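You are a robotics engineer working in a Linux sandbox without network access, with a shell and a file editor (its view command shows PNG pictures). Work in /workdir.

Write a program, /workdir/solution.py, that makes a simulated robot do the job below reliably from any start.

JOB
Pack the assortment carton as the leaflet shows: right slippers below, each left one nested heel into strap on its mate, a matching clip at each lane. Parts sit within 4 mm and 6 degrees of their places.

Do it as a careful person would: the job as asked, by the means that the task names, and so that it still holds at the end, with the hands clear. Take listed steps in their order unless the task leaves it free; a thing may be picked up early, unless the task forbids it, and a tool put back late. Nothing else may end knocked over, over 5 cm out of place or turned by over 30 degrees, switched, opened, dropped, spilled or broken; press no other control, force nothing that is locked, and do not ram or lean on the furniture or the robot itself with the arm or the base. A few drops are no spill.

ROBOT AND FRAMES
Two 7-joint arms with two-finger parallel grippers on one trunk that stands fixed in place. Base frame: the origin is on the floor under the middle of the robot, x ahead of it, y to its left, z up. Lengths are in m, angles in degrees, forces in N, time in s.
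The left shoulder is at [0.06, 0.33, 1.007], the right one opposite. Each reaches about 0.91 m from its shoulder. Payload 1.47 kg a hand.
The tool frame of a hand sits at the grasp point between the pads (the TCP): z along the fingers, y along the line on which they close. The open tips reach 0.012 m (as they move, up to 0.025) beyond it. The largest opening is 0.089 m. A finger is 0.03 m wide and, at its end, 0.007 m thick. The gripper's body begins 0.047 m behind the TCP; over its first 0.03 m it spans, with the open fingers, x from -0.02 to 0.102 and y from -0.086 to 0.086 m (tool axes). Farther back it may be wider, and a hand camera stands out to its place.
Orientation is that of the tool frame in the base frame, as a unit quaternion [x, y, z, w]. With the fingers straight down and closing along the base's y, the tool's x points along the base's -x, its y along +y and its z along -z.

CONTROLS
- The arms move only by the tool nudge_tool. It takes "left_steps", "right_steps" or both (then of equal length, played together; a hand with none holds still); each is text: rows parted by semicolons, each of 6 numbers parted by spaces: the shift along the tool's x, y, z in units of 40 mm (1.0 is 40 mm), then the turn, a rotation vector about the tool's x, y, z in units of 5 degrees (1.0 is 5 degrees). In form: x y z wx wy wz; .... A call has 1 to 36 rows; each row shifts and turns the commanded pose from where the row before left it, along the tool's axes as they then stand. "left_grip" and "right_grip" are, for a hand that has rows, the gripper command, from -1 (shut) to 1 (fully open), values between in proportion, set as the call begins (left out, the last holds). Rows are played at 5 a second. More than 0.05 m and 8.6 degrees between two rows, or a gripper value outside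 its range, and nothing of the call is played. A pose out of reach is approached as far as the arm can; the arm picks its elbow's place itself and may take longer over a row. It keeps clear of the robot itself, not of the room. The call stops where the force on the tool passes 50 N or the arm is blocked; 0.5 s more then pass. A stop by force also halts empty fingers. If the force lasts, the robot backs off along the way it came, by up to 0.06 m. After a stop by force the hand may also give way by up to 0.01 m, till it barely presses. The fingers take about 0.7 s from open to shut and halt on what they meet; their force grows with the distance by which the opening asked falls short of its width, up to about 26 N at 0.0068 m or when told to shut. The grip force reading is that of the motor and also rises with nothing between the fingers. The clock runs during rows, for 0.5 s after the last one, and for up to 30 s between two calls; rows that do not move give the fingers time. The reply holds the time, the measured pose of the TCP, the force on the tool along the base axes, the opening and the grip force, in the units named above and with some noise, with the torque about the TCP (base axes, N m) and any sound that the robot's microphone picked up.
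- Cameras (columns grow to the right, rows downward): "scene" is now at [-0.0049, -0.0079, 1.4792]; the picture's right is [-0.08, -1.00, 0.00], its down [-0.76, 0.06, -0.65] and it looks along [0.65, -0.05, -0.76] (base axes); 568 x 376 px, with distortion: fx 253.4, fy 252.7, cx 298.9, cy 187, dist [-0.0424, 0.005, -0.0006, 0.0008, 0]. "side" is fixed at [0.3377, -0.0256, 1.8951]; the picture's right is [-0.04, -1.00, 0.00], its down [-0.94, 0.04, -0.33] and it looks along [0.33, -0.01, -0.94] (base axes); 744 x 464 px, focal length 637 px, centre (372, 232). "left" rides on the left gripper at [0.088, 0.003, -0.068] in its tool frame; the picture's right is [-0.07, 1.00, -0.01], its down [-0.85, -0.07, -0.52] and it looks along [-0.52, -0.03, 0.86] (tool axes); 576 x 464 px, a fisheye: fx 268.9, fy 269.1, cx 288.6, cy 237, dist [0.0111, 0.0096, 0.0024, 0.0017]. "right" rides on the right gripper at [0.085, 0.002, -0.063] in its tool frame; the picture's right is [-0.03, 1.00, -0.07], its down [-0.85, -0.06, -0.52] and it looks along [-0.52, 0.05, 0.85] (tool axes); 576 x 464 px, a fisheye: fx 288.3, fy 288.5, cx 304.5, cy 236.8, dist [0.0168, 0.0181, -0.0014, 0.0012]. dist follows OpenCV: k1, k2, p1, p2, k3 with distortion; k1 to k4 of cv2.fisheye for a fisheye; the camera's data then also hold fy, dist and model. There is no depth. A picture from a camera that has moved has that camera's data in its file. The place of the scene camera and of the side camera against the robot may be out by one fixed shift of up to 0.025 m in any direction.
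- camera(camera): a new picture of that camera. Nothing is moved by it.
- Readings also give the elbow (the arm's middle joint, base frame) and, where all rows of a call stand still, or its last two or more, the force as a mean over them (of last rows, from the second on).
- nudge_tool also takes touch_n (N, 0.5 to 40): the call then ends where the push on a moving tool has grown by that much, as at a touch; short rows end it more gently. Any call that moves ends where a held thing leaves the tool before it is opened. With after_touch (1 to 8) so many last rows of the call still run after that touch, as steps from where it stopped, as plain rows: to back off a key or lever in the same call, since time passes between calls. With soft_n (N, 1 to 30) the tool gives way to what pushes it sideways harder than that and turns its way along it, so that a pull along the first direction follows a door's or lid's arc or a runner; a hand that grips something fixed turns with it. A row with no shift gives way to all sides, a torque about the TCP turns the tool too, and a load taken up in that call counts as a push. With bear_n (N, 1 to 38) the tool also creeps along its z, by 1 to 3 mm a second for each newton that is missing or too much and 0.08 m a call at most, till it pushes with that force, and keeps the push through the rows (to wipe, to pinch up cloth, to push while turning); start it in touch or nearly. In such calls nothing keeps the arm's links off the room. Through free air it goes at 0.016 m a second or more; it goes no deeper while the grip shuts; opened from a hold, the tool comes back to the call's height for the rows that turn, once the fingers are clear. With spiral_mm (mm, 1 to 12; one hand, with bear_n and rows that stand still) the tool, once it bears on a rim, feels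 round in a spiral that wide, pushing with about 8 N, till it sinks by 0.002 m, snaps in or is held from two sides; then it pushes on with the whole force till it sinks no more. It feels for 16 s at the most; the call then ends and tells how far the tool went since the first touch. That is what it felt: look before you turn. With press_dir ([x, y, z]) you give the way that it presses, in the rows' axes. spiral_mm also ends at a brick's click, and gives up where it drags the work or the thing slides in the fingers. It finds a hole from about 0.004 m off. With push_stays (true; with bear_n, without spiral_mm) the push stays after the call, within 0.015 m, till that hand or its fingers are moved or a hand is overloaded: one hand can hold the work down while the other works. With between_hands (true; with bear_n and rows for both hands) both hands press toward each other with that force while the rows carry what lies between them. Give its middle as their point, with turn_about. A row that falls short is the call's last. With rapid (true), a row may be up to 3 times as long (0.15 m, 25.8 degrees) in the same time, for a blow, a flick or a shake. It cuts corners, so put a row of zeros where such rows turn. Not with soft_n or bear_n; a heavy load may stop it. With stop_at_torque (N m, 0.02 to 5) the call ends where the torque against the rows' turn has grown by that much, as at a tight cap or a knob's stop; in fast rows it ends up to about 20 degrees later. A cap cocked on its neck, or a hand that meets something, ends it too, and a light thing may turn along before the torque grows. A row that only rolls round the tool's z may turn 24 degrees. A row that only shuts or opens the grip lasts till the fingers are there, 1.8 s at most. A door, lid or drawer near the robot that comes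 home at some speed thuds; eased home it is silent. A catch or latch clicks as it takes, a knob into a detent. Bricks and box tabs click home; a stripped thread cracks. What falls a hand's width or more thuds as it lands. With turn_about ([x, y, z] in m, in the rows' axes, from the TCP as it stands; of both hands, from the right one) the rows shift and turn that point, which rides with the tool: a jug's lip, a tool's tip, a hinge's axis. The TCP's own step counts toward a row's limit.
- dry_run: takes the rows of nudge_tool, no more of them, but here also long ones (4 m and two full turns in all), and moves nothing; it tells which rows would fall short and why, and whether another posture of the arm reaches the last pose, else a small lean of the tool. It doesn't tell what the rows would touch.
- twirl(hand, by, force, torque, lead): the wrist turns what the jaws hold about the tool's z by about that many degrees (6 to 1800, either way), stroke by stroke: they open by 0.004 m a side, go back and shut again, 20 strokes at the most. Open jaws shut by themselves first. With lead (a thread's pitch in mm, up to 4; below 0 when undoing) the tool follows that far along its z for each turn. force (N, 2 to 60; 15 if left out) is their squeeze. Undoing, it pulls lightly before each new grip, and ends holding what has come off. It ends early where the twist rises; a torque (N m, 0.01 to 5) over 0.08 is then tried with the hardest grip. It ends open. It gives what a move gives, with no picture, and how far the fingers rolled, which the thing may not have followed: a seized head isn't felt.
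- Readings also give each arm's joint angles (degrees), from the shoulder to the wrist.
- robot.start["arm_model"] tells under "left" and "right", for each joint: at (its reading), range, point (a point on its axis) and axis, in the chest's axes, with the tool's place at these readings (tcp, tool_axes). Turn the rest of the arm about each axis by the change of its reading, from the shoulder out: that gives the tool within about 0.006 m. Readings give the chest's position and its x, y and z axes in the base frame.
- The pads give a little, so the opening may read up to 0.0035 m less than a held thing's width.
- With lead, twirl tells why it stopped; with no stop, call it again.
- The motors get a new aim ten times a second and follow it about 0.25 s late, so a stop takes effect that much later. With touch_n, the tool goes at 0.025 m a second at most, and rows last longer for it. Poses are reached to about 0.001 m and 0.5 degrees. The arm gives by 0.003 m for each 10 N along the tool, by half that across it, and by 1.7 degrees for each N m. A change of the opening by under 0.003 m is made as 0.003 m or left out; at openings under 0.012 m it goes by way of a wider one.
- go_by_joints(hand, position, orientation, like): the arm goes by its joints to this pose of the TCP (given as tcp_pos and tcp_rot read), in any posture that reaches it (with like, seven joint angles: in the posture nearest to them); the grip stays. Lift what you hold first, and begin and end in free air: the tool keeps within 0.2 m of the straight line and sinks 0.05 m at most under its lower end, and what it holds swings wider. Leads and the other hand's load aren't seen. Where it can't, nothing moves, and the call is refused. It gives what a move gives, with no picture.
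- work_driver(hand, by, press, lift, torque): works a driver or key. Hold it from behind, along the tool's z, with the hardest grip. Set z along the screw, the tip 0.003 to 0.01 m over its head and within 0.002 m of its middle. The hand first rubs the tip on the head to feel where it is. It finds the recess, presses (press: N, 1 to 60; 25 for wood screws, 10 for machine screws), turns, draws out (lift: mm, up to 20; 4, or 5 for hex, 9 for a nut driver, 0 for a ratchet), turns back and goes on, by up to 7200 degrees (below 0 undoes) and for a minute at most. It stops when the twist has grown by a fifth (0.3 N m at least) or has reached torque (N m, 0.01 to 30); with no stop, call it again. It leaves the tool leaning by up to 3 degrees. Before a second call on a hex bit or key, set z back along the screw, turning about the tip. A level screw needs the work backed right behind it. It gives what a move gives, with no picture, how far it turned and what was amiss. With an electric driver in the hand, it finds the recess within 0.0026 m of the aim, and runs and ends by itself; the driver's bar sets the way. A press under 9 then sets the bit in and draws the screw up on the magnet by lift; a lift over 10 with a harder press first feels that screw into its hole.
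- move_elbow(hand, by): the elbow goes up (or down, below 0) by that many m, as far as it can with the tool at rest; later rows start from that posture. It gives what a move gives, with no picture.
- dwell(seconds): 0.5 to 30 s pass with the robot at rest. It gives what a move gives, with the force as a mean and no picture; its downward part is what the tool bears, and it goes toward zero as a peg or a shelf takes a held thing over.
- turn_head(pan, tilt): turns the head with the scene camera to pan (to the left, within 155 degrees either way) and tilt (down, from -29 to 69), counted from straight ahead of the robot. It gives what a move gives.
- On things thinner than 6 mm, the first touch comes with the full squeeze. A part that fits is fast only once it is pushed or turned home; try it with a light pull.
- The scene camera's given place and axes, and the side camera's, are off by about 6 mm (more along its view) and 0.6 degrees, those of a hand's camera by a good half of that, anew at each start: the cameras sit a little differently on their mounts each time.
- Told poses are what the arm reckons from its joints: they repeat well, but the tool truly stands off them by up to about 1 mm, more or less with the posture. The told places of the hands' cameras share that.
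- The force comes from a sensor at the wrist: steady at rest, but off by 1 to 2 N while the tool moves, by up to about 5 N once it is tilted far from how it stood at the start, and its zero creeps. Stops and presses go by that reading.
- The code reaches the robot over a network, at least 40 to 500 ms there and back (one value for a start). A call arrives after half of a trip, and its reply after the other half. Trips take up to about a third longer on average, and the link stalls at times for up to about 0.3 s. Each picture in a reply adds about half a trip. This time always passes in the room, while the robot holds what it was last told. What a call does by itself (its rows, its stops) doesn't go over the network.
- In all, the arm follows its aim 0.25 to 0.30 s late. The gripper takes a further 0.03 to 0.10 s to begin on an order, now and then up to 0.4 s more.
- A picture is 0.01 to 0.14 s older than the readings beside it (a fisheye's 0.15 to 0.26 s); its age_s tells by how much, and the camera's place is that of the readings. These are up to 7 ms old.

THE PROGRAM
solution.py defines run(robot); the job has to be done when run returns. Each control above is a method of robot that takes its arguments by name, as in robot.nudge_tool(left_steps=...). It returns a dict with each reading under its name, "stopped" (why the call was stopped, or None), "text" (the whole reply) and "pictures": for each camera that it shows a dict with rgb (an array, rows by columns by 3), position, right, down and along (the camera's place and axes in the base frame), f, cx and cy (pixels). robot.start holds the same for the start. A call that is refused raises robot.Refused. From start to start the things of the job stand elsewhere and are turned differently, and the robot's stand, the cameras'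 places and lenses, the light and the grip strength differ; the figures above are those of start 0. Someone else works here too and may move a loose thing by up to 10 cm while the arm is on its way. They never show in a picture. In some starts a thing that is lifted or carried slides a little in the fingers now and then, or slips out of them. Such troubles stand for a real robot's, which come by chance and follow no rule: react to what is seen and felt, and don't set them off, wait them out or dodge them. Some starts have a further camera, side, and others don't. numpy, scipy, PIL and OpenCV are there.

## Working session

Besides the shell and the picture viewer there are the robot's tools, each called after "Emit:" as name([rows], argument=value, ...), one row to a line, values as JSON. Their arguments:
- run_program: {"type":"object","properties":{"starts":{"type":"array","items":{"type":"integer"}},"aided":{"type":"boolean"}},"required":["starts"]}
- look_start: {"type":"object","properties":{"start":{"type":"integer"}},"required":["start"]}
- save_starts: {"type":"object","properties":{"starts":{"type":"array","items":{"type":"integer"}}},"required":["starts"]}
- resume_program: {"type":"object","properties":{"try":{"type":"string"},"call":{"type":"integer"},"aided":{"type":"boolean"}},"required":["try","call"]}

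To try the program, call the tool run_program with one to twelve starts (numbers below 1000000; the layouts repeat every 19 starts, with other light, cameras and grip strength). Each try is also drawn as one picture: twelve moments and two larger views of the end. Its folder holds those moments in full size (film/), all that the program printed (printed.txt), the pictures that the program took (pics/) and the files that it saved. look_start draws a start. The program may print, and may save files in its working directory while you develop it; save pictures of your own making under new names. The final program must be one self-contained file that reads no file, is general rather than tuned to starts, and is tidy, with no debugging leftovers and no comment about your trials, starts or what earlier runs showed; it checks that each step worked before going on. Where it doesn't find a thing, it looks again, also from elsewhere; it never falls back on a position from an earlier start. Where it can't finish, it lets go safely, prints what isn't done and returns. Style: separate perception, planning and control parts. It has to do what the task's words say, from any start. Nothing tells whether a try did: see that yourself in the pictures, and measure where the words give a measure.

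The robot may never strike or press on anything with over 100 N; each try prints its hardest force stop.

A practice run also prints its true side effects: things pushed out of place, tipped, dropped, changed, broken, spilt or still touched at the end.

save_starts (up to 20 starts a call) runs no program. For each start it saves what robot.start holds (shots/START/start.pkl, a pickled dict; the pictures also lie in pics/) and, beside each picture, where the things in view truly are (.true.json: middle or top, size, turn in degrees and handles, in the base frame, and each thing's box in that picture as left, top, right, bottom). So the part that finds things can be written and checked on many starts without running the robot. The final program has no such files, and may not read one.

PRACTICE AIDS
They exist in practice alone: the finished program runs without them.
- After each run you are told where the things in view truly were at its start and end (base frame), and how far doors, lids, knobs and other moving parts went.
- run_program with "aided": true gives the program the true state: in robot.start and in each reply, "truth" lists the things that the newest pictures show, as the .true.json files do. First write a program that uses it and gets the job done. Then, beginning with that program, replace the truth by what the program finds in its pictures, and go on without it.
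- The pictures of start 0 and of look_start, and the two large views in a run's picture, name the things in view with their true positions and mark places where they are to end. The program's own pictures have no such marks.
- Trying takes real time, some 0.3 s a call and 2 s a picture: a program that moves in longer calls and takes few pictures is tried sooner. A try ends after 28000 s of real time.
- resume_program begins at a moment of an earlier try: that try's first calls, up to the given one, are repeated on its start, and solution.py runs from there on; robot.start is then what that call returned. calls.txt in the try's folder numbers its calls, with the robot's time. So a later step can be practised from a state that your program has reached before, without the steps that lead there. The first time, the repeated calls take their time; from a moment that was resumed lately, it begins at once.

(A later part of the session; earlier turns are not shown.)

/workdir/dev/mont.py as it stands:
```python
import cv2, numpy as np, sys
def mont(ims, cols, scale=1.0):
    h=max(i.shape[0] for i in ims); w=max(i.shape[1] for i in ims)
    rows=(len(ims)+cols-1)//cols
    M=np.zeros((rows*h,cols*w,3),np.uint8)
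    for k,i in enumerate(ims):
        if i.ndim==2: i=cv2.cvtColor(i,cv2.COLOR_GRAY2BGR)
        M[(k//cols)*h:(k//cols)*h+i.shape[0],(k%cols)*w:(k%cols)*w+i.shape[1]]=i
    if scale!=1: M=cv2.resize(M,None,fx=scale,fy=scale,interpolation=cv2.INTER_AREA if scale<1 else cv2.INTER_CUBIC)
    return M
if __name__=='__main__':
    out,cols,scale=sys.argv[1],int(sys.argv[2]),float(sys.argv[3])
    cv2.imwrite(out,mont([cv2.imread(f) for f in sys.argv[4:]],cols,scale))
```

```bash
cd /workdir && cat src/40_plan.py src/60_arm.py
```

```text
# ======================================================================================================
# Planning
# ======================================================================================================

SLIPPER_OFFSET = 32.8  # from the carton's middle, along the lane
CLIP_SLOT = 16.0
NEATLY, WELL_ENOUGH, AS_ASKED, ROUGHLY = (2.3, 3.5), (3.2, 5), (4, 6), (14, 14)  # tolerances: distance and angle


class Place:
    """Where a part belongs, in the carton's frame, and the places that must be filled before it."""

    def __init__(self, name, shape, lane, point, yaw, needs=()):
        self.name, self.shape, self.lane, self.needs = name, shape, lane, needs
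        self.point, self.yaw = vec(*point), yaw

    def pose(self, bench, offset=(0, 0, 0), yaw=0):
        return bench.carton.pose @ Pose((self.point + offset) * bench.scale, yaw=self.yaw + yaw)

    def takes(self, part):
        return part.shape is self.shape and part.lane == self.lane

    def error(self, bench, part):
        """How far the part is from this place, and by what angle it is turned."""
        wanted = part.moved(self.pose(bench))
        angle = min(angle_of(wanted.pose.R.T @ part.pose.R @ turn(Z * yaw)) for yaw in (0, part.shape.period))
        return np.linalg.norm(part.middle - wanted.middle), angle

    def holds(self, bench, part, tolerance):
        return self.takes(part) and np.all(np.less(self.error(bench, part), tolerance))

    def filled(self, bench, tolerance):
        return any(self.holds(bench, part, tolerance) for part in bench.parts)


def packing_list():
    """The leaflet's steps, in their order. Lanes count from the left."""
    end, wall = CARTON_SIZE[0] / 2 - WALL - END_PIECE_SIZE[1] / 2, (WALL - CARTON_SIZE[0]) / 2
    ends = [Place(f'{name} end piece', END_PIECE, None, (k * end, 0, FLOOR), -90 * k)
            for name, k in (('far', 1), ('near', -1))]
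    dividers = [Place(f'{name} divider', DIVIDER, None, (0, k * LANE_PITCH, FLOOR), 0, ends)
                for name, k in (('right', -1), ('middle', 0), ('left', 1))]
    rights, lefts, clips = [], [], []
    for lane in range(4):
        y, label = (1.5 - lane) * LANE_PITCH, f'of lane {lane + 1}'
        rights.append(Place(f'right slipper {label}', RIGHT_SLIPPER, lane, (SLIPPER_OFFSET, y, FLOOR), -90, dividers))
        lefts.append(Place(f'left slipper {label}', LEFT_SLIPPER, lane, (-SLIPPER_OFFSET, y, NEST), 90, rights[-1:]))
        clips.append(Place(f'clip {label}', CLIP, lane, (wall, y, CARTON_SIZE[2] - CLIP_SLOT), 90))
    return ends + dividers + rights + lefts + clips


class Reach:
    """What one arm can reach."""

    def __init__(self, sign):
        self.shoulder = vec(60, 330 * sign, 1007)

    def azimuth(self, point):
        return bearing(point - self.shoulder)

    def outward(self, point):
        return unit((point - self.shoulder) * (1, 1, 0))

    def slack(self, pose):
        """How much farther the arm could stretch with its TCP at this pose."""
        wrist = (pose((0, 0, -247)) - self.shoulder) @ pose.R
        return 649 - np.hypot(wrist[2], np.hypot(*wrist[:2]) - 76)

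    def twist(self, pose):
        """How far the hand's camera side is turned from pointing away from the shoulder."""
        return wrap(heading_and_lean(pose.R)[0] - self.azimuth(pose.p))

    def covers(self, pose, slack=6):
        return self.slack(pose) > slack and abs(self.twist(pose)) < 142

    def strain(self, pose):
        return max(0, abs(self.twist(pose)) - 90) / 10 + max(0, 20 - self.slack(pose)) / 4

    def eased(self, pose):
        """The pose, leaning outward by a few degrees if the arm can't quite reach it."""
        for _ in range(12):
            if self.slack(pose) > 3:
                break
            pose = pose.turned(np.cross(self.outward(pose.p), Z) / 2)
        return pose

    def nearest(self, pose):
        """The pose, drawn toward the shoulder as far as is needed."""
        for _ in range(150):
            if self.slack(pose) > 4:
                break
            pose = pose.shifted(-2 * self.outward(pose.p))
        return pose


Grasp = collections.namedtuple('Grasp', 'local lean entry shut widths cost')
Grasp.__doc__ = """A way to hold a part: the hand's pose in the part's frame, the openings to enter and to shut with,
and the range of openings at which the part is in the fingers."""


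def plate_grasps(part):
    """Across the thickness of an end piece, a divider or a clip, leaning along its length."""
    _, width, height = part.shape.size * part.scale
    for heading, lean in itertools.product((0, 180), range(0, 31 if part.shape is END_PIECE else 51, 5)):
        rise = 15 * sin(lean)
        if part.shape is END_PIECE:
            options = [(along, height - 28, lean + abs(along)) for along in (0, -25, 25)]
        elif part.shape is DIVIDER:
            options = [(along + 5, height - depth, abs(lean - 20) - along + 25 - depth)
                       for along in (0, -20, -40) for depth in (25, 20)]
        else:
            options = [(rise * 0.6, max(height - depth, 4 + rise), lean + 2 * (15 - depth)) for depth in (15, 10)]
        for along, level, cost in options:
            local = Pose(yaw=heading) @ at_tips(vec(along, 0, level), hand_rotation(0, (lean, 0)), width)
            yield Grasp(local, lean, max(width + 9, 15), 0, (0.4 * width, width + 3), cost)


def strap_grasp(part, heading, lean, pitch, skew=0, inset=11):
    """Over the strap from front to rear, leaning sideways.

    The strap slopes, so only fingers that are pitched toward the heel can squeeze it hard enough to lift it.
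    """
    scale, slant = part.scale, -1 if part.shape is RIGHT_SLIPPER else 1
    R = turn(Z * (slant + skew)) @ turn(-X * pitch) @ turn(Z * heading) @ hand_rotation(0, (lean, 0))
    tips = vec(inset * min(1, lean / 25) * cos(heading), STRAP_MIDDLE * scale - 0.15 * pitch,
               (FOOTBED + 2.5) * scale + 15 * sin(lean) + 31 * abs(sin(pitch)))
    cost = lean + (13 - pitch) ** 2 / 8 + abs(skew) - inset + 11
    return Grasp(at_tips(tips, R, 48), lean, (62 + 0.9 * abs(skew)) * scale, 0 if pitch > 0 else 45 * scale,
                 (20, 52 * scale), cost)


def grasps_for(part, pitches=(13, 9, 5)):
    if part.shape in SLIPPERS:
        return [strap_grasp(part, *way) for way in itertools.product((0, 180), range(0, 46, 5), pitches)]
    return list(plate_grasps(part))


@functools.lru_cache
def hand_points(opening):
    """Points all through the hand and its camera, in the tool's frame."""
    points = []
    for box in hand_boxes(Pose(), opening) + [Box(Pose(), (32, -25, -110), (104, 25, -46))]:
        axes = [np.linspace(a, b, min(8, int((b - a) / 5) + 2)) for a, b in zip(box.low, box.high)]
        points.append(box.pose(list(itertools.product(*axes))))
    return np.concatenate(points)


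def clearance(bench, hand, opening, *but):
    """The gap between the hand and whatever is nearest, leaving out the things named."""
    points = hand(hand_points(round(opening)))
    near = [box for box in bench.boxes(*but) + [bench.leaflet] if box.distance(hand.p) < 170]
    return min([points[:, 2].min() - bench.table] + [box.distance(points).min() for box in near])


Carry = collections.namedtuple('Carry', 'cost arm grasp goal')


def carries(bench, arms, part, grasps, goals, lift=75, start=None):
    """The ways for an arm to take the part to one of the goals, best first.

    A goal is a cost and a pose in the carton's frame. The part is taken where it is, or else at `start`.
    """
    found = []
    for arm, grasp in sorted(itertools.product(arms, grasps), key=lambda way: way[1].cost):
        taking = (start or part.pose) @ grasp.local
        if not arm.reach.covers(taking) or any(carry.cost < grasp.cost - 12 for carry in found):
            continue
        room = None
        for cost, goal in goals:
            leaving = bench.carton.pose @ goal @ grasp.local
            if not (arm.reach.covers(leaving) and arm.reach.covers(leaving.shifted(Z * lift), 4)):
                continue
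            room = clearance(bench, taking, grasp.entry, part) if room is None else room
            gap = min(room, clearance(bench, leaving, grasp.entry, part)) if room > -3 else room
            if gap > -3:
                strain = arm.reach.strain(taking) + arm.reach.strain(leaving)
                found.append(Carry(cost + grasp.cost + strain + 15 * max(0, 3 - gap), arm, grasp, goal))
    return sorted(found, key=lambda carry: carry.cost)


def toe_up(pose, angle):
    """A slipper's pose, tipped about its heel."""
    return pose.turned(pose.R[:, 0] * angle, pose(-Y * 70))


def landings(place, scale):
    """The poses at which the hand may let go of the part for this place; the rest of the way it is pushed."""
    def pose(x, yaw=0):
        return Pose(vec(x, *place.point[1:]) * scale, yaw=place.yaw + yaw)
    if place.shape is END_PIECE:
        return [(abs(place.point[0] - x) / 5 + (abs(place.yaw + skew) > 90), pose(x, skew))
                for x in range(-55, 40, 15) for skew in (-25, 25)]
    if place.shape is RIGHT_SLIPPER:
        return [(cost + angle, toe_up(pose(x), angle)) for cost, x in ((0, -20), (2, -30), (6, -38))
                for angle in (0, 4, 8)]
    return [(0, pose(place.point[0], yaw)) for yaw in range(0, 360, place.shape.period)]


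def seats(bench, part, place, along=0):
    """The goal for a part that is nearly in its place, or in line with it that far along the lane."""
    yaw = part.shape.period * round(wrap(part.pose.yaw - place.pose(bench).yaw) / part.shape.period)
    return [(0, bench.carton.pose.inverse @ place.pose(bench, (along, 0, 0), yaw))]


def in_line(bench, part, place):
    """Whether the part stands on the carton's floor, turned as it should be and off its place only lengthwise."""
    _, aside, above = bench.local(part.pose.p) - place.point
    return abs(aside) < 12 and abs(above) < 4 and place.error(bench, part)[1] < 15


def wants_push(bench, part, place):
    """Whether a push along the carton is all that the part needs."""
    along, aside, _ = bench.local(part.pose.p) - place.point
    straight = abs(aside) < 2.3 and place.error(bench, part)[1] < 3.5
    return in_line(bench, part, place) and (part.shape is END_PIECE
                                            or part.shape is RIGHT_SLIPPER and straight and along < -1.5)


def sole_gap(bench, part, pose, others):
    """The gap between a slipper's sole at this pose and the other things."""
    rim = pose(part.shape.plan[0][::3] * (1, 1, 0.2) * bench.scale)
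    sole = np.concatenate([rim * (1 - t) + rim.mean(0) * t for t in (0, 0.4, 0.8)])
    return min([box.distance(sole).min() for other in others if other is not part for box in other.boxes()], default=99)


def resting_places(bench, part):
    """Where a slipper can wait for another grip: across the tops of two dividers."""
    goals, slippers = [], [other for other in bench.parts if other.shape in SLIPPERS and not bench.area_of(other)]
    for x, side, yaw, skew in itertools.product((-60, -25, 5, 25), (-1, 1), (0, 180), (0, -20, 20)):
        centre = vec(x, side * LANE_PITCH / 2, FLOOR + DIVIDER_SIZE[2]) * bench.scale
        goal = Pose(centre, yaw=yaw + skew) @ Pose(-6 * Y)
        if sole_gap(bench, part, bench.carton.pose @ goal, slippers) > 5:
            goals.append((abs(skew) / 2 + (x + 60) / 20, goal))
    return goals


def direct_carries(bench, arms, part, place, start=None):
    """Only a nearly upright hand has room to lay a slipper into its lane."""
    grasps = [grasp for grasp in grasps_for(part) if grasp.lean <= 15 or part.shape not in SLIPPERS]
    found = carries(bench, arms, part, grasps, landings(place, bench.scale), start=start)
    return [carry for carry in found if carry.cost < 50 or part.shape not in SLIPPERS]


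def staging_carries(bench, arms, part, place):
    """Ways to lay a slipper where it can be taken anew for a direct carry."""
    rests = []
    for cost, goal in resting_places(bench, part):
        onward = direct_carries(bench, arms, part, place, bench.carton.pose @ goal)
        if onward:
            rests.append((cost + 2 * onward[0].cost, goal))
    return carries(bench, arms, part, grasps_for(part), sorted(rests, key=lambda rest: rest[0])[:24])


def drags(bench, arm, part):
    """Ways to draw a far slipper over the table, nearer and more crosswise, by what can be reached of its strap."""
    grasps = [strap_grasp(part, *way)
              for way in itertools.product((0, 180), range(30, 61, 5), (5, 0), range(-30, 31, 10), (8, -4))]
    strap, goals = part.at(0, STRAP_MIDDLE, 0), []
    askew = wrap(arm.reach.azimuth(strap) - part.pose.yaw, 180)
    for pull, aside, share in itertools.product((20, 40, 60), (0, -20, 20), (0.5, 1)):
        shift = turn(Z * arm.reach.azimuth(strap)) @ vec(-pull, aside, 0)
        pose = part.pose.turned(Z * askew * share, strap).shifted(shift)
        cost = abs(askew) * (1 - share) + abs(aside) / 4 + 60 - pull
        crowding = 6 * max(0, 4 - sole_gap(bench, part, pose, bench.parts + [bench.carton]))
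        goals.append((cost + crowding, bench.carton.pose.inverse @ pose))
    return carries(bench, [arm], part, grasps, goals, lift=0)


# ======================================================================================================
# Control
# ======================================================================================================

WIDE = 89.0


class Arm:
    """One arm with its gripper and its camera."""

    def __init__(self, robot, side):
        self.robot, self.side = robot, side
        self.sign = 1 if side == 'left' else -1
        self.reach = Reach(self.sign)
        self.rest = Pose((560, 520 * self.sign, 990), hand_rotation(20 * self.sign))
        self.mount_error, self.cast = Pose(), np.zeros(2)
        self.load = self.grasp = self.taken_at = None
        self.wait(0.5)
        self.mount = self.pose.inverse @ self._picture().told

    def _read(self, reply):
        def reading(name):
            return np.array(reply[f'{self.side}_{name}'], float)
        self.pose = Pose(1000 * reading('tcp_pos'), Rotation.from_quat(reading('tcp_rot')).as_matrix())
        self.force, self.squeeze = reading('contact_force'), float(reading('grasp_force'))
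        self.opening, self.joints = 1000 * float(reading('grip_width')), reading('joint angles')
        heard(self, reply)  #dev
        return reply['stopped'] or ('it fell short' if 'out of reach' in reply['text'] else None)

    def _picture(self):
        return View(self.robot.camera(camera=self.side)['pictures'][self.side], self.pose, self.opening)

    def wait(self, seconds):
        self._read(self.robot.dwell(seconds=seconds))

    def look(self):
        view = self._picture()
        view.hand, view.cast = view.told @ self.mount.inverse, self.cast
        keep(self, view)  #dev
        return view.corrected(self.mount_error)

    def viewpoint(self, target, distance, heading=0, lean=(31, 0)):
        """The pose that aims the camera at the target; the hand leans outward as far as the reach demands."""
        for extra in range(0, 40, 3):
            R = hand_rotation(heading, vec(*lean) + extra * self.reach.outward(target)[:2])
            pose = Pose(target - R @ self.mount((0, -0.1 * distance, distance)), R)
            if self.reach.slack(pose) > 15:
                break
        return self.reach.nearest(pose)

    def _path(self, poses, step, swing):
        """Poses along straight lines. The camera side never swings through the wrist's dead zone at the back."""
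        path = []
        for start, end in zip((self.pose,) + poses, poses):
            h0, h1 = (self.reach.azimuth(pose.p) + self.reach.twist(pose) for pose in (start, end))
            l0, l1 = (heading_and_lean(pose.R)[1] for pose in (start, end))
            count = int(np.ceil(max(np.linalg.norm(end.p - start.p) / step,
                                    (abs(h1 - h0) + np.linalg.norm(l1 - l0)) / swing, 1)))
            path += [Pose(start.p + t * (end.p - start.p), hand_rotation(h0 + t * (h1 - h0), l0 + t * (l1 - l0)))
                     for t in np.arange(1, count + 1) / count]
        return path

    def _play(self, path, grip=None, **options):
        """Plays the path. Returns why the robot stopped short, or None."""
        if grip is not None:
            options[f'{self.side}_grip'] = float(np.clip(2 * grip / WIDE - 1, -1, 1))
        while path:
            rows = []
            for before, after in zip([self.pose] + path, path[:36]):
                change = before.inverse @ after
                spin = Rotation.from_matrix(change.R).as_rotvec(degrees=True)
                rows.append(' '.join('%.5f' % value for value in np.r_[change.p / 40, spin / 5]))
            stopped = self._read(self.robot.nudge_tool(**{f'{self.side}_steps': '; '.join(rows)}, **options))
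            slid = stopped and 'left the tool' in stopped
            if slid:
                self.wait(0.5)
            if self.load and self.opening < self.grasp.widths[0]:
                spot, self.load = self.pose(self.load.middle), None
                raise Missing('the part has slipped out of the fingers', spot)
            if not stopped:
                path = path[36:]
            elif slid:
                gaps = [np.linalg.norm(pose.p - self.pose.p) + 3 * angle_of(pose.R.T @ self.pose.R) for pose in path]
                ahead = min(np.argmin(gaps[:36]) + 1, len(path) - 1)
                path = self._path((path[ahead],), 25, 7) + path[ahead + 1:]
            else:
                return stopped
        return None

    def go(self, *poses, step=35, swing=7, settle=0, grip=None):
        """Moves through free air."""
        path = self._path(poses, step, swing)
        stopped = self._play(path + path[-1:] * settle, grip)
        if stopped or np.linalg.norm(self.pose.p - poses[-1].p) > (4 if settle else 6): note('MISS', stopped, poses[-1].inverse(self.pose.p), self.joints.round())  #dev
        if stopped:
            raise Trouble(f'the {self.side} hand did not get where it was sent')

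    def feel(self, pose, force, step=4):
        """Moves toward the pose until the hand meets this force twice at one spot. Returns how far it stayed short."""
        short = np.inf
        for _ in range(4):
            stopped = self._play(self._path((pose,), step, 3), touch_n=force)
            before, short = short, np.linalg.norm(pose.p - self.pose.p)
            if not stopped or before - short < 1.5:
                break
        if stopped or _ or short > 1.8: note('  felt', pose.inverse(self.pose.p), rv(pose.R.T @ self.pose.R), _, bool(stopped))  #dev
        return short

    def grip(self, opening):
        """Opens or shuts the fingers until they are there or squeeze something."""
        for _ in range(3):
            self._play([self.pose] * 5, opening)
            if abs(self.opening - opening) < 3.5 or self.opening > opening and self.squeeze > 8:
                break

    def fly(self, pose, height, grip=None):
        """Goes to the pose, crossing the table no lower than the height."""
        way = [pose]
        if np.linalg.norm((pose.p - self.pose.p)[:2]) > 12 or angle_of(pose.R.T @ self.pose.R) > 8:
            way = [self.reach.nearest(end.shifted(Z * (height - end.p[2])))
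                   for end in (self.pose, pose) if end.p[2] < height - 1] + way
        self.go(*way, step=25 if self.load else 40, settle=3, grip=grip)

    def unwind(self):
        """Goes to the rest pose in a plain posture, with the wrist far from its limits."""
        self._read(self.robot.go_by_joints(
            hand=self.side, position=(self.rest.p / 1000).tolist(), like=[20 * self.sign, 15, 0, 100, 0, 65, 0],
            orientation=Rotation.from_matrix(self.rest.R).as_quat().tolist()))
        self.wait(0.5)
        note('unwound', self.rest.inverse(self.pose.p), self.joints.round())  #dev
```

```bash
cd /workdir && cat src/70_job.py
```

```text
class Packer:
    """Does the job, one part after the other, looking before and after each move."""

    def __init__(self, robot):
        self.arms = [Arm(robot, 'right'), Arm(robot, 'left')]
        self.places = packing_list()
        self.bench = None
        self.tries, self.mishaps, self.passed = collections.Counter(), collections.Counter(), set()
        self.chance = np.random.default_rng(0)

    # ---- getting about

    @property
    def cruise(self):
        """A height of the TCP at which any load clears the carton."""
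        return self.bench.table + 155 if self.bench else 930

    def fly(self, arm, pose, grip=None):
        for other in self.arms:
            if other is not arm:
                self.park(other)
        arm.fly(pose, self.cruise, grip)

    def park(self, arm):
        if np.linalg.norm(arm.pose.p - arm.rest.p) > 20:
            arm.fly(arm.rest, self.cruise)

    def rise(self, arm, by, **options):
        arm.go(arm.reach.nearest(arm.pose.shifted(Z * by)), **options)

    def nearest_arm(self, point):
        return min(self.arms, key=lambda arm: np.linalg.norm(point - arm.reach.shoulder))

    # ---- looking

    def look_at(self, arm, target, distance, heading=0, lean=(31, 0)):
        self.fly(arm, arm.viewpoint(target, distance, heading, lean), WIDE)
        return arm.look()

    def circle(self, arm, target):
        """Views of the target with the hand turned and leaning in many ways."""
        return [self.look_at(arm, target, distance, heading - 15 * arm.sign, (ahead, aside * arm.sign))
                for heading, ahead, aside, distance in ((80, 15, 0, 290), (40, 25, -20, 260), (0, 50, 0, 280),
                                                        (0, 31, 0, 320), (-40, 25, 15, 260), (-80, 15, 0, 290))]

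    def calibrate(self):
        """Finds the carton, and by it how each hand's camera sits on its mount and how it tints the pictures."""
        aims, found = [vec(700, y, 800) for y in (-30, 120, -180)], []
        for arm in self.arms:
            for aim in aims:
                views = self.circle(arm, aim)
                carton, mount_error = find_carton(views)
                note('found', carton.pose.p, '%.2f %.4f %.2f' % (carton.pose.yaw, carton.scale, carton.match))  #dev
                if carton.match > 0.55:
                    break
            else:
                raise Trouble('the carton was not found')
            found.append((carton, [view.corrected(mount_error) for view in views]))
            aims.insert(0, carton.at(0, 0, CARTON_SIZE[2]))
        *point, yaw, scale = np.mean([np.r_[carton.pose.p, carton.pose.yaw, carton.scale] for carton, _ in found], 0)
        self.bench = Bench(Thing(CARTON, Pose(point, yaw=yaw), scale))
        for arm, (_, views) in zip(self.arms, found):
            carton, views = fit(self.bench.carton, views, MOUNT_ONLY, reaches=(3, 2, 2))
            arm.mount_error = views[0].told.inverse @ views[0].pose
            arm.cast = np.median(tints_of(carton, views, carton.boxes()), 0)

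    def read_leaflet(self):
        views = []
        for arm, y, distance in itertools.product(self.arms, (-100, 50, -220), (290, 350)):
            target = self.bench.carton.at(225, y + distance - 320, 85)
            views.append(self.look_at(arm, target, distance, 0, (55, 0)))
            if self.bench.take_leaflet(views):
                return
        raise Trouble('the leaflet could not be read')

    def survey(self, area, attempt=0):
        """Finds the parts on one side of the carton. Each further attempt looks from elsewhere."""
        arm, middle = self.arms[area > 0], self.bench.carton.pose.p
        dx, dy = ((0, 0), (-50, 50), (50, -40), (0, 110))[attempt % 4]
        views = [self.look_at(arm, middle + (x + dx, area * (y + dy), 0), 310, 0, (lean, 0))
                 for x, y, lean in ((90, 260, 31), (90, 420, 31), (-80, 420, 22), (-80, 260, 22))]
        low, high = sorted((middle[1] + area * 120, middle[1] + area * 620))
        self.bench.take_stock(views, area, (middle[0] - 240, low), (middle[0] + 320, high))
        note('survey', area, *['\n    %s %.2f %s %s' % (name(p), p.match, p.pose.p.round(), versus(p, *views)) for p in self.bench.parts if self.bench.area_of(p) == area])  #dev

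    def search(self, place, spot):
        """Looks from three sides for a part that is missing near the spot."""
        arm = self.nearest_arm(spot)
        target = np.r_[spot[:2], self.bench.table + 20]
        views = [self.look_at(arm, target, 290, 0, lean) for lean in ((14, 0), (38, 16), (38, -16))]
        return self.bench.recover(place, views, target)

    def look_into_carton(self, arm, x=0, y=0):
        views = [self.look_at(arm, self.bench.carton.at(x, y, 40), distance, self.bench.carton.pose.yaw, (lean, 0))
                 for distance, lean in ((215, 18), (235, 44))]
        self.bench.track_carton(views, 3)
        return views

    def follow(self, part, views, radius=3):
        if not self.bench.track(part, views, radius):
            self.bench.parts.remove(part)
            raise Missing('the part is not where it should be', part.pose.p)

    # ---- taking and letting go

    def take(self, arm, part, grasp):
        """Closes the fingers on the part, after a last look at it."""
        bench = self.bench
        for _ in range(3):
            before = part.pose
            self.fly(arm, arm.reach.nearest((part.pose @ grasp.local).shifted(Z * 110)), WIDE)
            self.follow(part, [arm.look()])
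            if np.linalg.norm(part.pose.p - before.p) < 8:
                break
        hand = part.pose @ grasp.local
        if not arm.reach.covers(hand, 2):
            raise Trouble('the part is out of reach')
        way_in = unit(Z - hand.R[:, 1] * hand.R[2, 1])
        arm.go(arm.reach.nearest(hand.shifted(way_in * 65)), grip=grasp.entry, settle=3)
        if arm.feel(hand, 4) > 3.5:
            raise Trouble('the fingers met something on their way down')
        if part.shape in SLIPPERS:
            arm.grip(STRAP_LENGTH * bench.scale)
        arm.grip(grasp.shut)
        note('grip', 'w%.1f/%.0f' % (arm.opening, arm.squeeze), arm.joints.round(), 'twist %.0f slack %.0f' % (arm.reach.twist(hand), arm.reach.slack(hand)))  #dev
        bench.parts.remove(part)
        if not grasp.widths[0] < arm.opening < grasp.widths[1]:
            arm.grip(grasp.entry)
            raise Missing('the fingers did not find the part', part.pose.p)
        lag = arm.pose.inverse(hand.p) * (1, 0, 1)
        arm.load, arm.grasp, arm.taken_at = part.moved(grasp.local.inverse.shifted(lag)), grasp, hand

    def check_load(self, arm):
        """Looks at the load, which may have slid in the fingers, and at the carton below it."""
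        view, load = arm.look(), arm.load
        held = load.moved(view.hand @ load.pose)
        found = fit_held(held, view)
        note('load', name(load), 'w%.1f/%.0f m%.2f' % (arm.opening, arm.squeeze, found.match), (found.middle - held.middle) @ held.pose.R, rv(held.pose.R.T @ found.pose.R), 'assumed', versus(held, view), 'seen', versus(found, view), 'own t%.0f' % found.pose.tilt)  #dev
        if load.shape in SLIPPERS and found.match > SEEN:
            load.pose = view.hand.inverse @ found.pose
        self.bench.parts.append(found)
        self.bench.track_carton([view])
        self.bench.parts.remove(found)

    def hover(self, arm, goal, height):
        """Lifts the load and brings it over its goal, with its underside at this height above the table."""
        self.rise(arm, 70, step=12)
        pose = self.bench.carton.pose @ goal
        hand = (pose @ arm.load.pose.inverse).shifted(Z * (self.bench.table + height - pose.p[2]))
        self.fly(arm, arm.reach.nearest(hand))
        self.check_load(arm)

    def bring(self, arm, pose, force, step=4):
        """Feels the load's way to the pose. Returns how far it stayed short."""
        return arm.feel(arm.reach.eased(pose @ arm.load.pose.inverse), force, step)

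    def release(self, arm, pose, opening=None):
        """Lets go of the load, which should then rest at the pose."""
        part, arm.load = arm.load.moved(pose), None
        self.bench.parts.append(part)
        if part.shape in SLIPPERS:
            arm.grip(0.9 * STRAP_LENGTH * part.scale)
        arm.grip(opening or arm.grasp.entry)
        return part

    def withdraw(self, arm, by=65):
        """Takes the open fingers up and off a part, along their pads."""
        way_out = unit(Z - arm.pose.R[:, 1] * arm.pose.R[2, 1])
        arm.go(arm.reach.nearest(arm.pose.shifted(way_out * by)), step=12)

    def set_down(self, arm, goal, opening=None):
        """Lowers the load onto its goal and lets go."""
        pose = self.bench.carton.pose @ goal
        above = (arm.pose @ arm.load.pose).p[2] - pose.p[2]
        self.bring(arm, pose.shifted(Z * (above - 8)), 4)
        if self.bring(arm, pose, 4) > (10 if arm.load.shape in SLIPPERS else 35):
            raise Trouble('the part met something on its way down')
        return self.release(arm, pose, opening)

    def put_back(self, arm):
        """Returns the load to where it was taken."""
        self.fly(arm, arm.reach.nearest(arm.taken_at.shifted(Z * 75)))
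        arm.feel(arm.taken_at, 5)
        self.release(arm, arm.taken_at @ arm.grasp.local.inverse)
        self.withdraw(arm)

    def shift(self, arm, place, goal):
        """Slides the load a little way over what it rests on, or presses it home."""
        pose, soft = self.bench.carton.pose @ goal, arm.load.shape in SLIPPERS
        self.bring(arm, pose.shifted(Z * (2 if soft else 0)), 6 if soft else 25, 3)
        self.bring(arm, pose.shifted(Z * (1 if soft else -6)), 4 if soft else 35, 2)
        part = self.release(arm, pose)
        self.withdraw(arm)
        return part

    # ---- the leaflet's steps

    def put_end_piece(self, arm, place, goal):
        """It is as long as the carton is wide, so it goes in askew and is turned square in a loose grip."""
        bench = self.bench
        self.hover(arm, goal, 90)
        part = self.set_down(arm, goal, arm.opening + 4.5)
        square = bench.carton.pose @ Pose(goal.p, yaw=place.yaw)
        arm.feel(square @ arm.grasp.local, 8)
        arm.grip(0)
        arm.grip(arm.grasp.entry)
        part.pose = square
        self.withdraw(arm)
        return part

    def push_end_piece(self, arm, part, place):
        """Pushes it to its wall, low down so that it stays upright."""
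        bench, frame = self.bench, self.bench.carton.pose
        floor, half = FLOOR * bench.scale, END_PIECE_SIZE[1] * bench.scale / 2
        now, end = frame.inverse(part.pose.p)[0], place.point[0] * bench.scale
        if end < 0:
            def pulling(x):
                return frame @ at_tips(vec(x + half + 15, 0, floor + 3), hand_rotation(0), 70)
            self.fly(arm, arm.reach.nearest(pulling(now + 8).shifted(Z * 85)), 70)
            if arm.feel(pulling(now + 8), 4) < 4:
                arm.feel(pulling(end - 3), 5)
            arm.go(arm.pose.shifted(frame.R @ X * 8))
        else:
            def pushing(x, lean, opening):
                """The upper edge of the lower fingertip, or of both shut tips, touches the piece."""
                R = hand_rotation(-90 * arm.sign, (lean, 0))
                across = vec(cos(lean), 0, sin(lean))
                edge = vec(x - half, 0, floor + 1.5 + (7 if opening else 14) * sin(lean))
                return frame @ at_tips(edge + across * (opening / 2 if opening else -7), R, opening)
            lean = next((a for a in range(15, 45, 2) if arm.reach.covers(pushing(end + 4, a, 0))), 45)
            cage = 2 * half * cos(lean) + END_PIECE_SIZE[2] * sin(lean) + 7
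            if now < end - 50:
                self.fly(arm, pushing(now - 4, 0, cage).shifted(Z * 75) if arm.reach.covers(pushing(now, 0, cage).shifted(Z * 75)) else pushing(now - 4, 10, cage).shifted(Z * 75), cage)
                start = pushing(now - 4, heading_and_lean(arm.pose.R)[1][0], cage)
                if arm.feel(start, 4) < 3:
                    arm.feel(pushing(now + 15, lean, cage), 5)
                    arm.feel(pushing(end + 2 * half - (cage + 13) * cos(lean) - 3, lean, cage), 5)
                arm.go(arm.pose @ Pose(-Z * 55), step=10)
                now = end + 2 * half - (cage + 13) * cos(lean) - 3
                arm.grip(0)
            else:
                self.fly(arm, pushing(now - 6, lean, 0) @ Pose(-Z * 100), 0)
            arm.feel(pushing(now - 6, lean, 0) @ Pose(-Z * 45), 4)
            if arm.feel(pushing(now - 6, lean, 0), 4) < 3:
                arm.feel(pushing(end + 3, lean, 0), 5)
            arm.go(arm.pose @ Pose(-Z * 30), step=10)
        self.rise(arm, 80)
        part.pose = place.pose(bench)

    def put_divider(self, arm, place, goal):
        bench = self.bench
        self.hover(arm, goal, 85)
        for along in (0, 3, -3, 6, -6, 10, -10):
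            pose = bench.carton.pose @ goal.shifted(X * along)
            self.bring(arm, pose.shifted(Z * (75 if along == 0 else 62)), 6)
            if self.bring(arm, pose, 7, 3) < 33:
                break
        else:
            raise Trouble('the divider did not go into its grooves')
        part = self.release(arm, bench.carton.pose @ goal)
        self.withdraw(arm, 50)
        return part

    def put_slipper(self, arm, place, goal):
        self.hover(arm, goal, 88)
        part = self.set_down(arm, goal)
        part.pose = toe_up(part.pose, -goal.tilt)
        self.withdraw(arm)
        return part

    def push_slipper(self, arm, part, place):
        """Pushes the right slipper along its lane by the strap's rear edge, with two fingers so that it steers."""
        bench = self.bench

        def pushing(pose, lean):
            top = 44 * bench.scale
            tips = vec(0, STRAP_REAR * bench.scale - (15 - (top - 29) * sin(lean)) / cos(lean), 29)
            return pose @ at_tips(tips, hand_rotation(90, (0, lean)), 20)
        lean = next((a for a in range(20, 40, 5) if arm.reach.covers(pushing(place.pose(bench), a))), 40)
        start = pushing(part.pose @ Pose(-Y * 12), lean)
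        self.fly(arm, start.shifted(Z * 70), 20)
        if arm.feel(start, 4) > 4:
            raise Trouble('the fingers met something on their way down')
        arm.feel(pushing(part.pose, lean), 4)
        arm.feel(pushing(place.pose(bench), lean), 5)
        part.pose = place.pose(bench)
        arm.go(arm.pose.shifted(-12 * bench.carton.pose.R[:, 0]), step=6)
        self.rise(arm, 70)

    def nest_slipper(self, arm, place, goal):
        """Heel down it passes behind its mate's strap, slides under it and is laid level."""
        def tipped(back, up, angle):
            pose = place.pose(self.bench, (-back, 0, up))
            return pose.turned(pose.R[:, 0] * angle, pose(-Y * 70))
        self.hover(arm, goal.shifted(-X * 17), 88)
        self.bring(arm, tipped(17, 48, 9), 4)
        for back, up, angle in ((17, 4, 9), (5, 3, 9), (0, 2.5, 0)):
            if self.bring(arm, tipped(back, up, angle), 4, 3) > 4:
                self.bring(arm, tipped(22, 6, 9), 4)
                raise Trouble('the slipper met something on its way in')
        part = self.release(arm, place.pose(self.bench))
        self.withdraw(arm)
        return part

    def put_clip(self, arm, place, goal):
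        bench = self.bench
        self.hover(arm, goal, 100)
        for across in (0, 1.5, -1.5, 3, -3):
            pose = bench.carton.pose @ goal.shifted(X * across)
            self.bring(arm, pose.shifted(Z * 30), 6)
            if self.bring(arm, pose.shifted(-Z * 4), 16, 2) < 16:
                break
        else:
            raise Trouble('the clip did not go over the wall')
        part = self.release(arm, bench.carton.pose @ goal)
        self.withdraw(arm, 50)
        return part

    # ---- the job

    def part_for(self, place):
        """The part for this place: of those that are in no other place, the one nearest to it."""
        bench = self.bench
        free = [part for part in bench.parts if place.takes(part)
                and not any(other.holds(bench, part, ROUGHLY) for other in self.places if other is not place)]
        return min(free, key=lambda part: place.error(bench, part)[0], default=None)

    def options(self, place, part):
        """Lists of carries for the part, each with the way to end them, in the order of preference."""
        bench, arms, grasps = self.bench, self.arms, grasps_for(part, (5, 0, -7, -14))
        offset = bench.local(part.pose.p) - place.point
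        if place.holds(bench, part, ROUGHLY):
            yield carries(bench, arms, part, grasps, seats(bench, part, place), 0), self.shift
        elif part.shape is RIGHT_SLIPPER and in_line(bench, part, place):
            yield carries(bench, arms, part, grasps, seats(bench, part, place, min(offset[0], 0)), 0), self.shift
        yield direct_carries(bench, arms, part, place), {
            END_PIECE: self.put_end_piece, DIVIDER: self.put_divider, RIGHT_SLIPPER: self.put_slipper,
            LEFT_SLIPPER: self.nest_slipper, CLIP: self.put_clip}[part.shape]
        if part.shape in SLIPPERS:
            yield staging_carries(bench, arms, part, place), self.put_slipper
            if bench.area_of(part):
                yield drags(bench, self.nearest_arm(part.pose.p), part), self.shift

    def advance(self, place, part):
        """Does the next thing that brings the part to its place, and looks at the outcome."""
        bench = self.bench
        arm = self.nearest_arm(place.pose(bench).p)
        if wants_push(bench, part, place):
            (self.push_end_piece if part.shape is END_PIECE else self.push_slipper)(arm, part, place)
        else:
            found, put = next((option for option in self.options(place, part) if option[0]), (None, None))
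            if not found:
                raise Trouble('no hand can take the part')
            _, arm, grasp, goal = carry = min(found, key=lambda c: c.cost + self.chance.uniform(0, 15 * self.mishaps[place]))
            note('carry', arm.side, put.__name__, 'lean', grasp.lean, 'gcost %.0f cost %.0f' % (grasp.cost, carry.cost), goal.p.round(), round(goal.yaw))  #dev
            self.take(arm, part, grasp)
            part = put(arm, place, goal)
        if not bench.area_of(part):
            x, y, _ = bench.local(part.pose.p)
            views = self.look_into_carton(arm, 0.5 * x, y)
            self.follow(part, views, 5)
            note('at', bench.local(part.pose.p) - place.point, '%.1f' % wrap(part.pose.yaw - place.pose(bench).yaw, part.shape.period))  #dev
            if part.shape is LEFT_SLIPPER and place.holds(bench, part, ROUGHLY):
                bench.track(self.part_for(place.needs[0]), views)

    def clear_up(self, place, trouble):
        """Gets the hands free after a mishap and looks for what has gone astray."""
        for arm in self.arms:
            if arm.load:
                self.put_back(arm)
            elif arm.pose.p[2] < self.cruise - 30:
                self.withdraw(arm)
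        if isinstance(trouble, Missing):
            snapshot(self)  #dev
            if not self.search(place, trouble.spots[0]):
                self.mishaps[place] += 2

    def work_on(self, place):
        for arm in self.arms:
            if abs(arm.joints[2]) > 50:
                self.park(arm)
                arm.unwind()
        part = self.part_for(place)
        if part:
            self.advance(place, part)
        elif not self.search(place, self.bench.carton.pose.p):
            for area in (-1, 1):
                self.survey(area, self.tries[place])

    def next_place(self):
        """The first place that needs work and can have it. Once a place has had some tries, less neatness will do."""
        for place in self.places:
            tolerance = NEATLY if self.tries[place] < 3 and place not in self.passed else WELL_ENOUGH
            if place.filled(self.bench, tolerance):
                self.passed.add(place)
            elif self.tries[place] < 9 and self.mishaps[place] < 4 and all(
                    other.filled(self.bench, ROUGHLY) for other in place.needs):
                if not any(place in other.needs and other.filled(self.bench, ROUGHLY) for other in self.places):
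                    return place
        return None

    def pack(self):
        for arm in self.arms:
            arm.unwind()
        self.calibrate()
        self.read_leaflet()
        self.survey(-1)
        self.survey(1)
        self.pack_all()

    def pack_all(self):
        while place := self.next_place():
            note('==', place.name); snapshot(self)  #dev
            self.tries[place] += 1
            try:
                self.work_on(place)
            except Trouble as trouble:
                note('TROUBLE', trouble)  #dev
                self.mishaps[place] += 1
                self.clear_up(place, trouble)


def run(robot):
    robot = Spy(robot)  #dev
    packer = Packer(robot)
    try:
        packer.pack()
    except Trouble as trouble:
        print(f'Stopped: {trouble}.')
    verdict(packer)  #dev
```

```bash
cd /workdir && cat build resume sm seg && cat dev/spy.py && cat dev/data.py && ls dev runs | head -120
```

```text
#!/bin/bash
# ./build dev | final
cd /workdir
if [ "$1" = final ]; then cat src/*.py | grep -v '#dev$' > solution.py; else cat src/*.py dev/spy.py $2 > solution.py; fi
python -m py_compile solution.py && wc -l solution.py
#!/bin/bash
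# ./resume runs/013_start17 172 [extra.py]  -> solution.py that goes on from that snapshot (extra may redefine test(P))
cd /workdir
python - "$1" "$2" > /tmp/res.py <<'PY'
import pickle, sys, base64
S = pickle.load(open(sys.argv[1] + '/state.pkl', 'rb'))['snaps']; n = int(sys.argv[2])
k = max(k for k in S if k <= n)
print('import base64\nSNAP = pickle.loads(base64.b64decode(%r)); STATE["n"] = %d' % (base64.b64encode(pickle.dumps(S[k])), n))
PY
./build dev "/tmp/res.py dev/thaw.py $3"
#!/usr/bin/env python
"""short summary of the latest batch (or of batch N [start ...])"""
import glob, sys, re
ds = sorted(glob.glob('/workdir/runs/*')); n = sys.argv[1] if len(sys.argv) > 1 else ds[-1].split('/')[-1][:3]
for d in sorted((d for d in ds if d.split('/')[-1].startswith(n.zfill(3))), key=lambda d: int(d.split('start')[1])):
    if sys.argv[2:] and d.split('start')[1] not in sys.argv[2:]: continue
    try: L = open(d + '/log.txt').read().split('\n')
    except Exception: continue
    bad = []; out = []; step = last = v = ''; slides = 0
    for l in L:
        l = ' '.join(l.split()); w = l.split()
        if '==' in l: step = ''.join(x[:1] for x in w[2:] if x not in ('of', 'lane', 'slipper')).upper()
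        m = re.search(r'assumed T\[([^\]]*)\] y(\S+) t(\d+)', l)
        slides += bool(m and (max(abs(float(x)) for x in m[1].split()) > 3.5 or int(m[3]) > 12 or abs(float(m[2])) > 4))
        if 'BAD' in l: bad.append(w[0] + ' ' + ' '.join(w[-3:-1]))
        elif 'VERDICT' in l: v = l.replace('VERDICT ', '')
        elif any(k in l for k in ('TROUBLE', 'STOP', 'Error', 'NOTE', 'TEXT', 'MISS')) and 'left the tool' not in l and 'heard' not in l:
            t = w[1] if w[1] in ('TEXT', 'MISS') else re.sub(r'stopped in row \d+ \(\w+ hand\): |TROUBLE |the |something |has ', '', l.split(' ', 1)[1])[:22]
            if step + t != last: out.append('%s %s %s' % (l.split('|')[0], step, t))
            else: out[-1] += '+'
            last = step + t
    print('#', d.split('start')[1], v, 'slides', slides, '|', '; '.join(out[:14]), '| BAD ' + '; '.join(bad[:3]) + ' (%d)' % len(bad) if bad else '')
#!/usr/bin/env python
"""./seg 022_start108 from to [width]: log lines by call number"""
import sys, re, glob
a, b = int(sys.argv[2]), int(sys.argv[3]); n = 0; run = sys.argv[1]
if '_' not in run: run = sorted(glob.glob('/workdir/runs/*_start' + run))[-1].split('/')[-1]
for l in open('/workdir/runs/%s/log.txt' % run):
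    m = re.match(r'(\d+)\|', l); n = int(m[1]) if m else n
    l = ' '.join(l.split()); l = re.sub(r'stopped in row (\d+) \(\w+ hand\): ', r'r\1 ', l); l = re.sub(r'the held thing left the tool; the comm\w*', 'LEFT', l).replace(' of lane', '').replace('. ', ' ').replace('.]', ']')
    if a <= n <= b and ' carton 0' not in l and 'unwound' not in l: print(l[:int(sys.argv[4]) if sys.argv[4:] else 150])

import pickle, time
np.set_printoptions(suppress=True, linewidth=200, precision=1)
LOG = open('log.txt', 'w'); STATE = dict(n=0, t=0, t0=time.time())
def note(*a):
    s = ' '.join(str(x) for x in a); print('%d|%.0f' % (STATE['n'], STATE['t']), '\n   '.join(' '.join(l.split()) for l in s.split('\n')).replace('[ ', '['), file=LOG, flush=True)
def rv(R): return Rotation.from_matrix(R).as_rotvec(degrees=True)
KEYS = {END_PIECE: 'piece', DIVIDER: 'divider', RIGHT_SLIPPER: 'right-foot', LEFT_SLIPPER: 'left-foot', CLIP: 'clip'}
COL = ['pink', 'green', 'blue', 'white']
def name(t): return KEYS.get(t.shape, '?').replace('-foot', '') + ('' if t.lane is None else '-' + COL[t.lane])
def true_of(f, T):
    c = [t for t in T if KEYS.get(f.shape, '?') in t['name'] and (f.lane is None or COL[f.lane] in t['name'])]
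    return min(c, key=lambda t: np.linalg.norm(vec(*t['centre'])*1e3 - f.middle), default=None)
def versus(f, *views):
    t = true_of(f, [t for v in views for t in getattr(v, 'truth', None) or []])
    if t is None: return '-'
    return 'T%s y%.1f t%d' % ((vec(*t['centre'])*1e3 - f.middle) @ f.pose.R, wrap(t['yaw'] - f.pose.yaw, f.shape.period), t['tilt'])
def heard(arm, r):
    arm.text = r['text']
    extra = {k: v for k, v in r.items() if not k.startswith(('left', 'right', 'chest', 'head', 'truth', 'pictures', 'text', 'time', 'stop'))}
    if r['stopped'] and 'as much' not in r['stopped']: note('STOP', r['stopped'][:70], 'w%.1f' % arm.opening, arm.force, np.round(r[arm.side + '_joint angles']))
    if extra: note('EXTRA', str(extra)[:150])
    odd = [l for l in r['text'].split('\n') if l.strip() and not l.startswith(('left_', 'right_', 'chest', 'head', 'time_s')) and l != r['stopped'] and 'joints allow' not in l and 'as much as' not in l and 'left the tool' not in l]
    if odd: note('TEXT', ' / '.join(odd)[:300], arm.joints.round())
class Spy:
    def __init__(s, robot): s.r = robot; s.Refused = robot.Refused; s.start = robot.start
    def __getattr__(s, k):
        def call(**kw):
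            STATE['n'] += 1; r = getattr(s.r, k)(**kw); STATE['t'] = r.get('time_s', STATE['t'])
            if k == 'camera': s.last = r
            return r
        return call
VIEWS = None
def keep(arm, view):
    global VIEWS
    r = arm.robot.last; view.truth, view.number = r.get('truth'), STATE['n']; VIEWS = VIEWS or open('views.pkl', 'wb')
    p = dict(r['pictures'][arm.side]); p['rgb'] = cv2.imencode('.jpg', np.asarray(p['rgb'], np.uint8), [cv2.IMWRITE_JPEG_QUALITY, 93, cv2.IMWRITE_JPEG_SAMPLING_FACTOR, cv2.IMWRITE_JPEG_SAMPLING_FACTOR_444])[1]
    pickle.dump((STATE['n'], p, view.hand.p, view.hand.R, view.opening, arm.mount_error.p, arm.mount_error.R, view.cast, view.truth, arm.load and freeze(arm.load)), VIEWS); VIEWS.flush()
def thaw_thing(f):
    t = Thing({v: k for k, v in KEYS.items()}.get(f[0], CARTON), Pose(f[1], f[2]), f[3], f[4]); t.lane = f[5]; return t
def freeze(t): return (KEYS.get(t.shape), t.pose.p, t.pose.R, t.scale, t.match, t.lane)
def snapshot(P):
    b = P.bench
    STATE.setdefault('snaps', {})[STATE['n']] = dict(carton=freeze(b.carton), parts=[freeze(t) for t in b.parts], tints=b.lane_tints, leaflet=(b.leaflet.pose.p, b.leaflet.pose.R, b.leaflet.low, b.leaflet.high),
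        arms={a.side: (a.mount.p, a.mount.R, a.mount_error.p, a.mount_error.R, a.cast) for a in P.arms})
    pickle.dump(STATE, open('state.pkl', 'wb'))
def verdict(P):
    if not P.bench or not P.bench.leaflet: return
    b = P.bench; snapshot(P)
    if not any(a.load for a in P.arms):
        for a in P.arms: P.park(a)
    T = P.arms[0].robot.camera(camera='scene').get('truth'); worst = 0; out = []
    for place in P.places:
        f = Thing(place.shape, place.pose(b), b.scale); f.lane = place.lane; part = P.part_for(place); t = true_of(f, T or [])
        if t:
            e = (vec(*t['centre'])*1e3 - f.at(0, -1.0*(place.shape in SLIPPERS), f.shape.size[2]/2)) @ b.carton.pose.R; a = np.hypot(wrap(t['yaw'] - f.pose.yaw, f.shape.period), t['tilt']); d = np.linalg.norm(e)
        elif part: (d, a), e = place.error(b, part), 'own'
        else: d, a, e = 99, 99, 'lost'
        worst = max(worst, d/4, a/6); out.append('\n%s %s d%.1f a%.1f%s' % (name(f), e, d, a, ' BAD' if d > 4 or a > 6 else ''))
    note('VERDICT', 'OK' if worst < 1 else 'FAIL', '%.2f' % worst, 'real %.0fs' % (time.time() - STATE['t0']), *out)
import sys,pickle,glob,json; sys.path.insert(0,'/workdir/dev')
from mont import mont
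for f in sorted(glob.glob('/workdir/src/*.py')): exec(compile(open(f).read(),f,'exec'))
from lay import things
np.set_printoptions(suppress=True,linewidth=200,precision=2)
STARTS=[2,11,18,1,12,14,17]
def data(n):
    D=pickle.load(open(f'/workdir/runs/012_start{n}/data.pkl','rb'))
    return {k:[View(p,Pose(a,b),w) for p,a,b,w in v] for k,v in D.items()}
def bgr(v,g=0.8): return np.ascontiguousarray((255*(np.clip(v.image,0,255)[...,::-1]/255)**g).astype(np.uint8))
def save(ims,cols,scale=1,name='a'): cv2.imwrite(f'/workdir/v/{name}.png',mont(ims,cols,scale))
def draw(im,v,t,col=(0,0,255),screens=(),k=1):
    P,_,_=t.shape.edges(t.pose.inverse(v.pose.p)/t.scale); P=t.pose(P*t.scale); P=P[v.shows(P,screens)]
    for q in v.project(P): cv2.circle(im,tuple((((q+.5)*k-.5)*16).astype(int)),8,col,-1,cv2.LINE_AA,4)
def rv(R): return Rotation.from_matrix(R).as_rotvec(degrees=True)
def cal(n):
    C=pickle.load(open('/workdir/dev/cal.pkl','rb')); D=data(n)
    return {s:Thing(CARTON,Pose(*C[n,s][:2]),C[n,s][2]) for s in ('left','right') if (n,s) in C},{k:[v.corrected(Pose(*C[n,k[0]][3:])) for v in V] for k,V in D.items() if (n,k[0]) in C}
def crop(v,ts,c=None,r=150,k=2,screens=(),g=.8):
    im=cv2.resize(bgr(v,g),None,fx=k,fy=k,interpolation=cv2.INTER_CUBIC)
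    for t in ts: draw(im,v,t,k=k,screens=screens)
    q=v.project(ts[0].at(0,0,ts[0].shape.size[2]*.7) if c is None else c)*k
    return cv2.getRectSubPix(im,(int(2*r*k),int(2*r*k)),tuple(np.round(q)+.5))
NAMES={END_PIECE:'piece',DIVIDER:'divider',RIGHT_SLIPPER:'right-foot',LEFT_SLIPPER:'left-foot',CLIP:'clip'}
def judge(f,T):
    key='slipper' if 'foot' in NAMES[f.shape] else NAMES[f.shape]; c=f.at(0,0,f.shape.size[2]/2)
    t=min([t for t in T if key in t['name']],key=lambda t:np.linalg.norm(vec(*t['centre'])*1e3-c),default=None)
    if t is None or np.linalg.norm(vec(*t['centre'])*1e3-c)>25: return None,'?%.2f(%d,%d)'%(f.match,c[0],c[1])
    e=(c-vec(*t['centre'])*1e3)@f.pose.R
    return t,'%.2f[%.1f %.1f %.1f|%.1f]%s'%(f.match,*e,wrap(f.pose.yaw-t['yaw'],f.shape.period),'' if NAMES[f.shape] in t['name'] else 'FOOT')
exec(open('/workdir/dev/spy.py').read().replace("open('log.txt', 'w')","sys.stdout"))

def views_of(run):
    f=open(glob.glob(f'/workdir/runs/{run}/views.pkl')[0],'rb'); V={}
    while True:
        try: n,p,a,b,w,c,d,cast,truth,load=pickle.load(f)
        except Exception: return V
        p['rgb']=cv2.imdecode(p['rgb'],1); v=View(p,Pose(a,b),w); v.cast,v.truth,v.number,v.load=cast,truth,n,load and thaw_thing(load); V[n]=v.corrected(Pose(c,d))
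def bench_of(run,n):
    S=pickle.load(open(f'/workdir/runs/{run}/state.pkl','rb'))['snaps']; S=S[max(k for k in S if k<=n)]
    b=Bench(thaw_thing(S['carton'])); b.parts=[thaw_thing(f) for f in S['parts']]; b.lane_tints=S['tints']; p,R,lo,hi=S['leaflet']; b.leaflet=Box(Pose(p,R),lo,hi); return b
dev:
ba.py
base.py
cal.pkl
cart0.py
collect.py
data.py
ex1.py
ex2.py
ex3.py
ex3h.py
ex4.py
ex5.py
ex5h.py
ex6.py
ex7.py
fake.py
hull.npy
hull.py
lay.py
lay2.py
leaf0.npy
leaf0.py
leaf1.py
leaf2.py
meas.py
mont.py
mot.py
slip.npy
slipfit.py
spy.py
t1.py
t2.py
t3.py
t4.py
t5.py
t6.py
thaw.py

runs:
002_start1
003_start0
004_start0
004_start2
006_start0
007_start0
008_start0
009_start19
010_start38
011_start0
012_start1
012_start11
012_start12
012_start14
012_start17
012_start18
012_start2
013_start1
013_start17
013_start19
014_start17
015_start1
015_start19
015_start3
015_start4
016_start17
017_start17
018_start17
019_start17
020_start1
020_start19
020_start2
020_start4
021_start2
021_start4
022_start100
022_start101
022_start102
022_start103
022_start104
022_start105
022_start106
022_start107
022_start108
022_start109
022_start110
022_start111
023_start105
023_start107
023_start108
023_start111
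```

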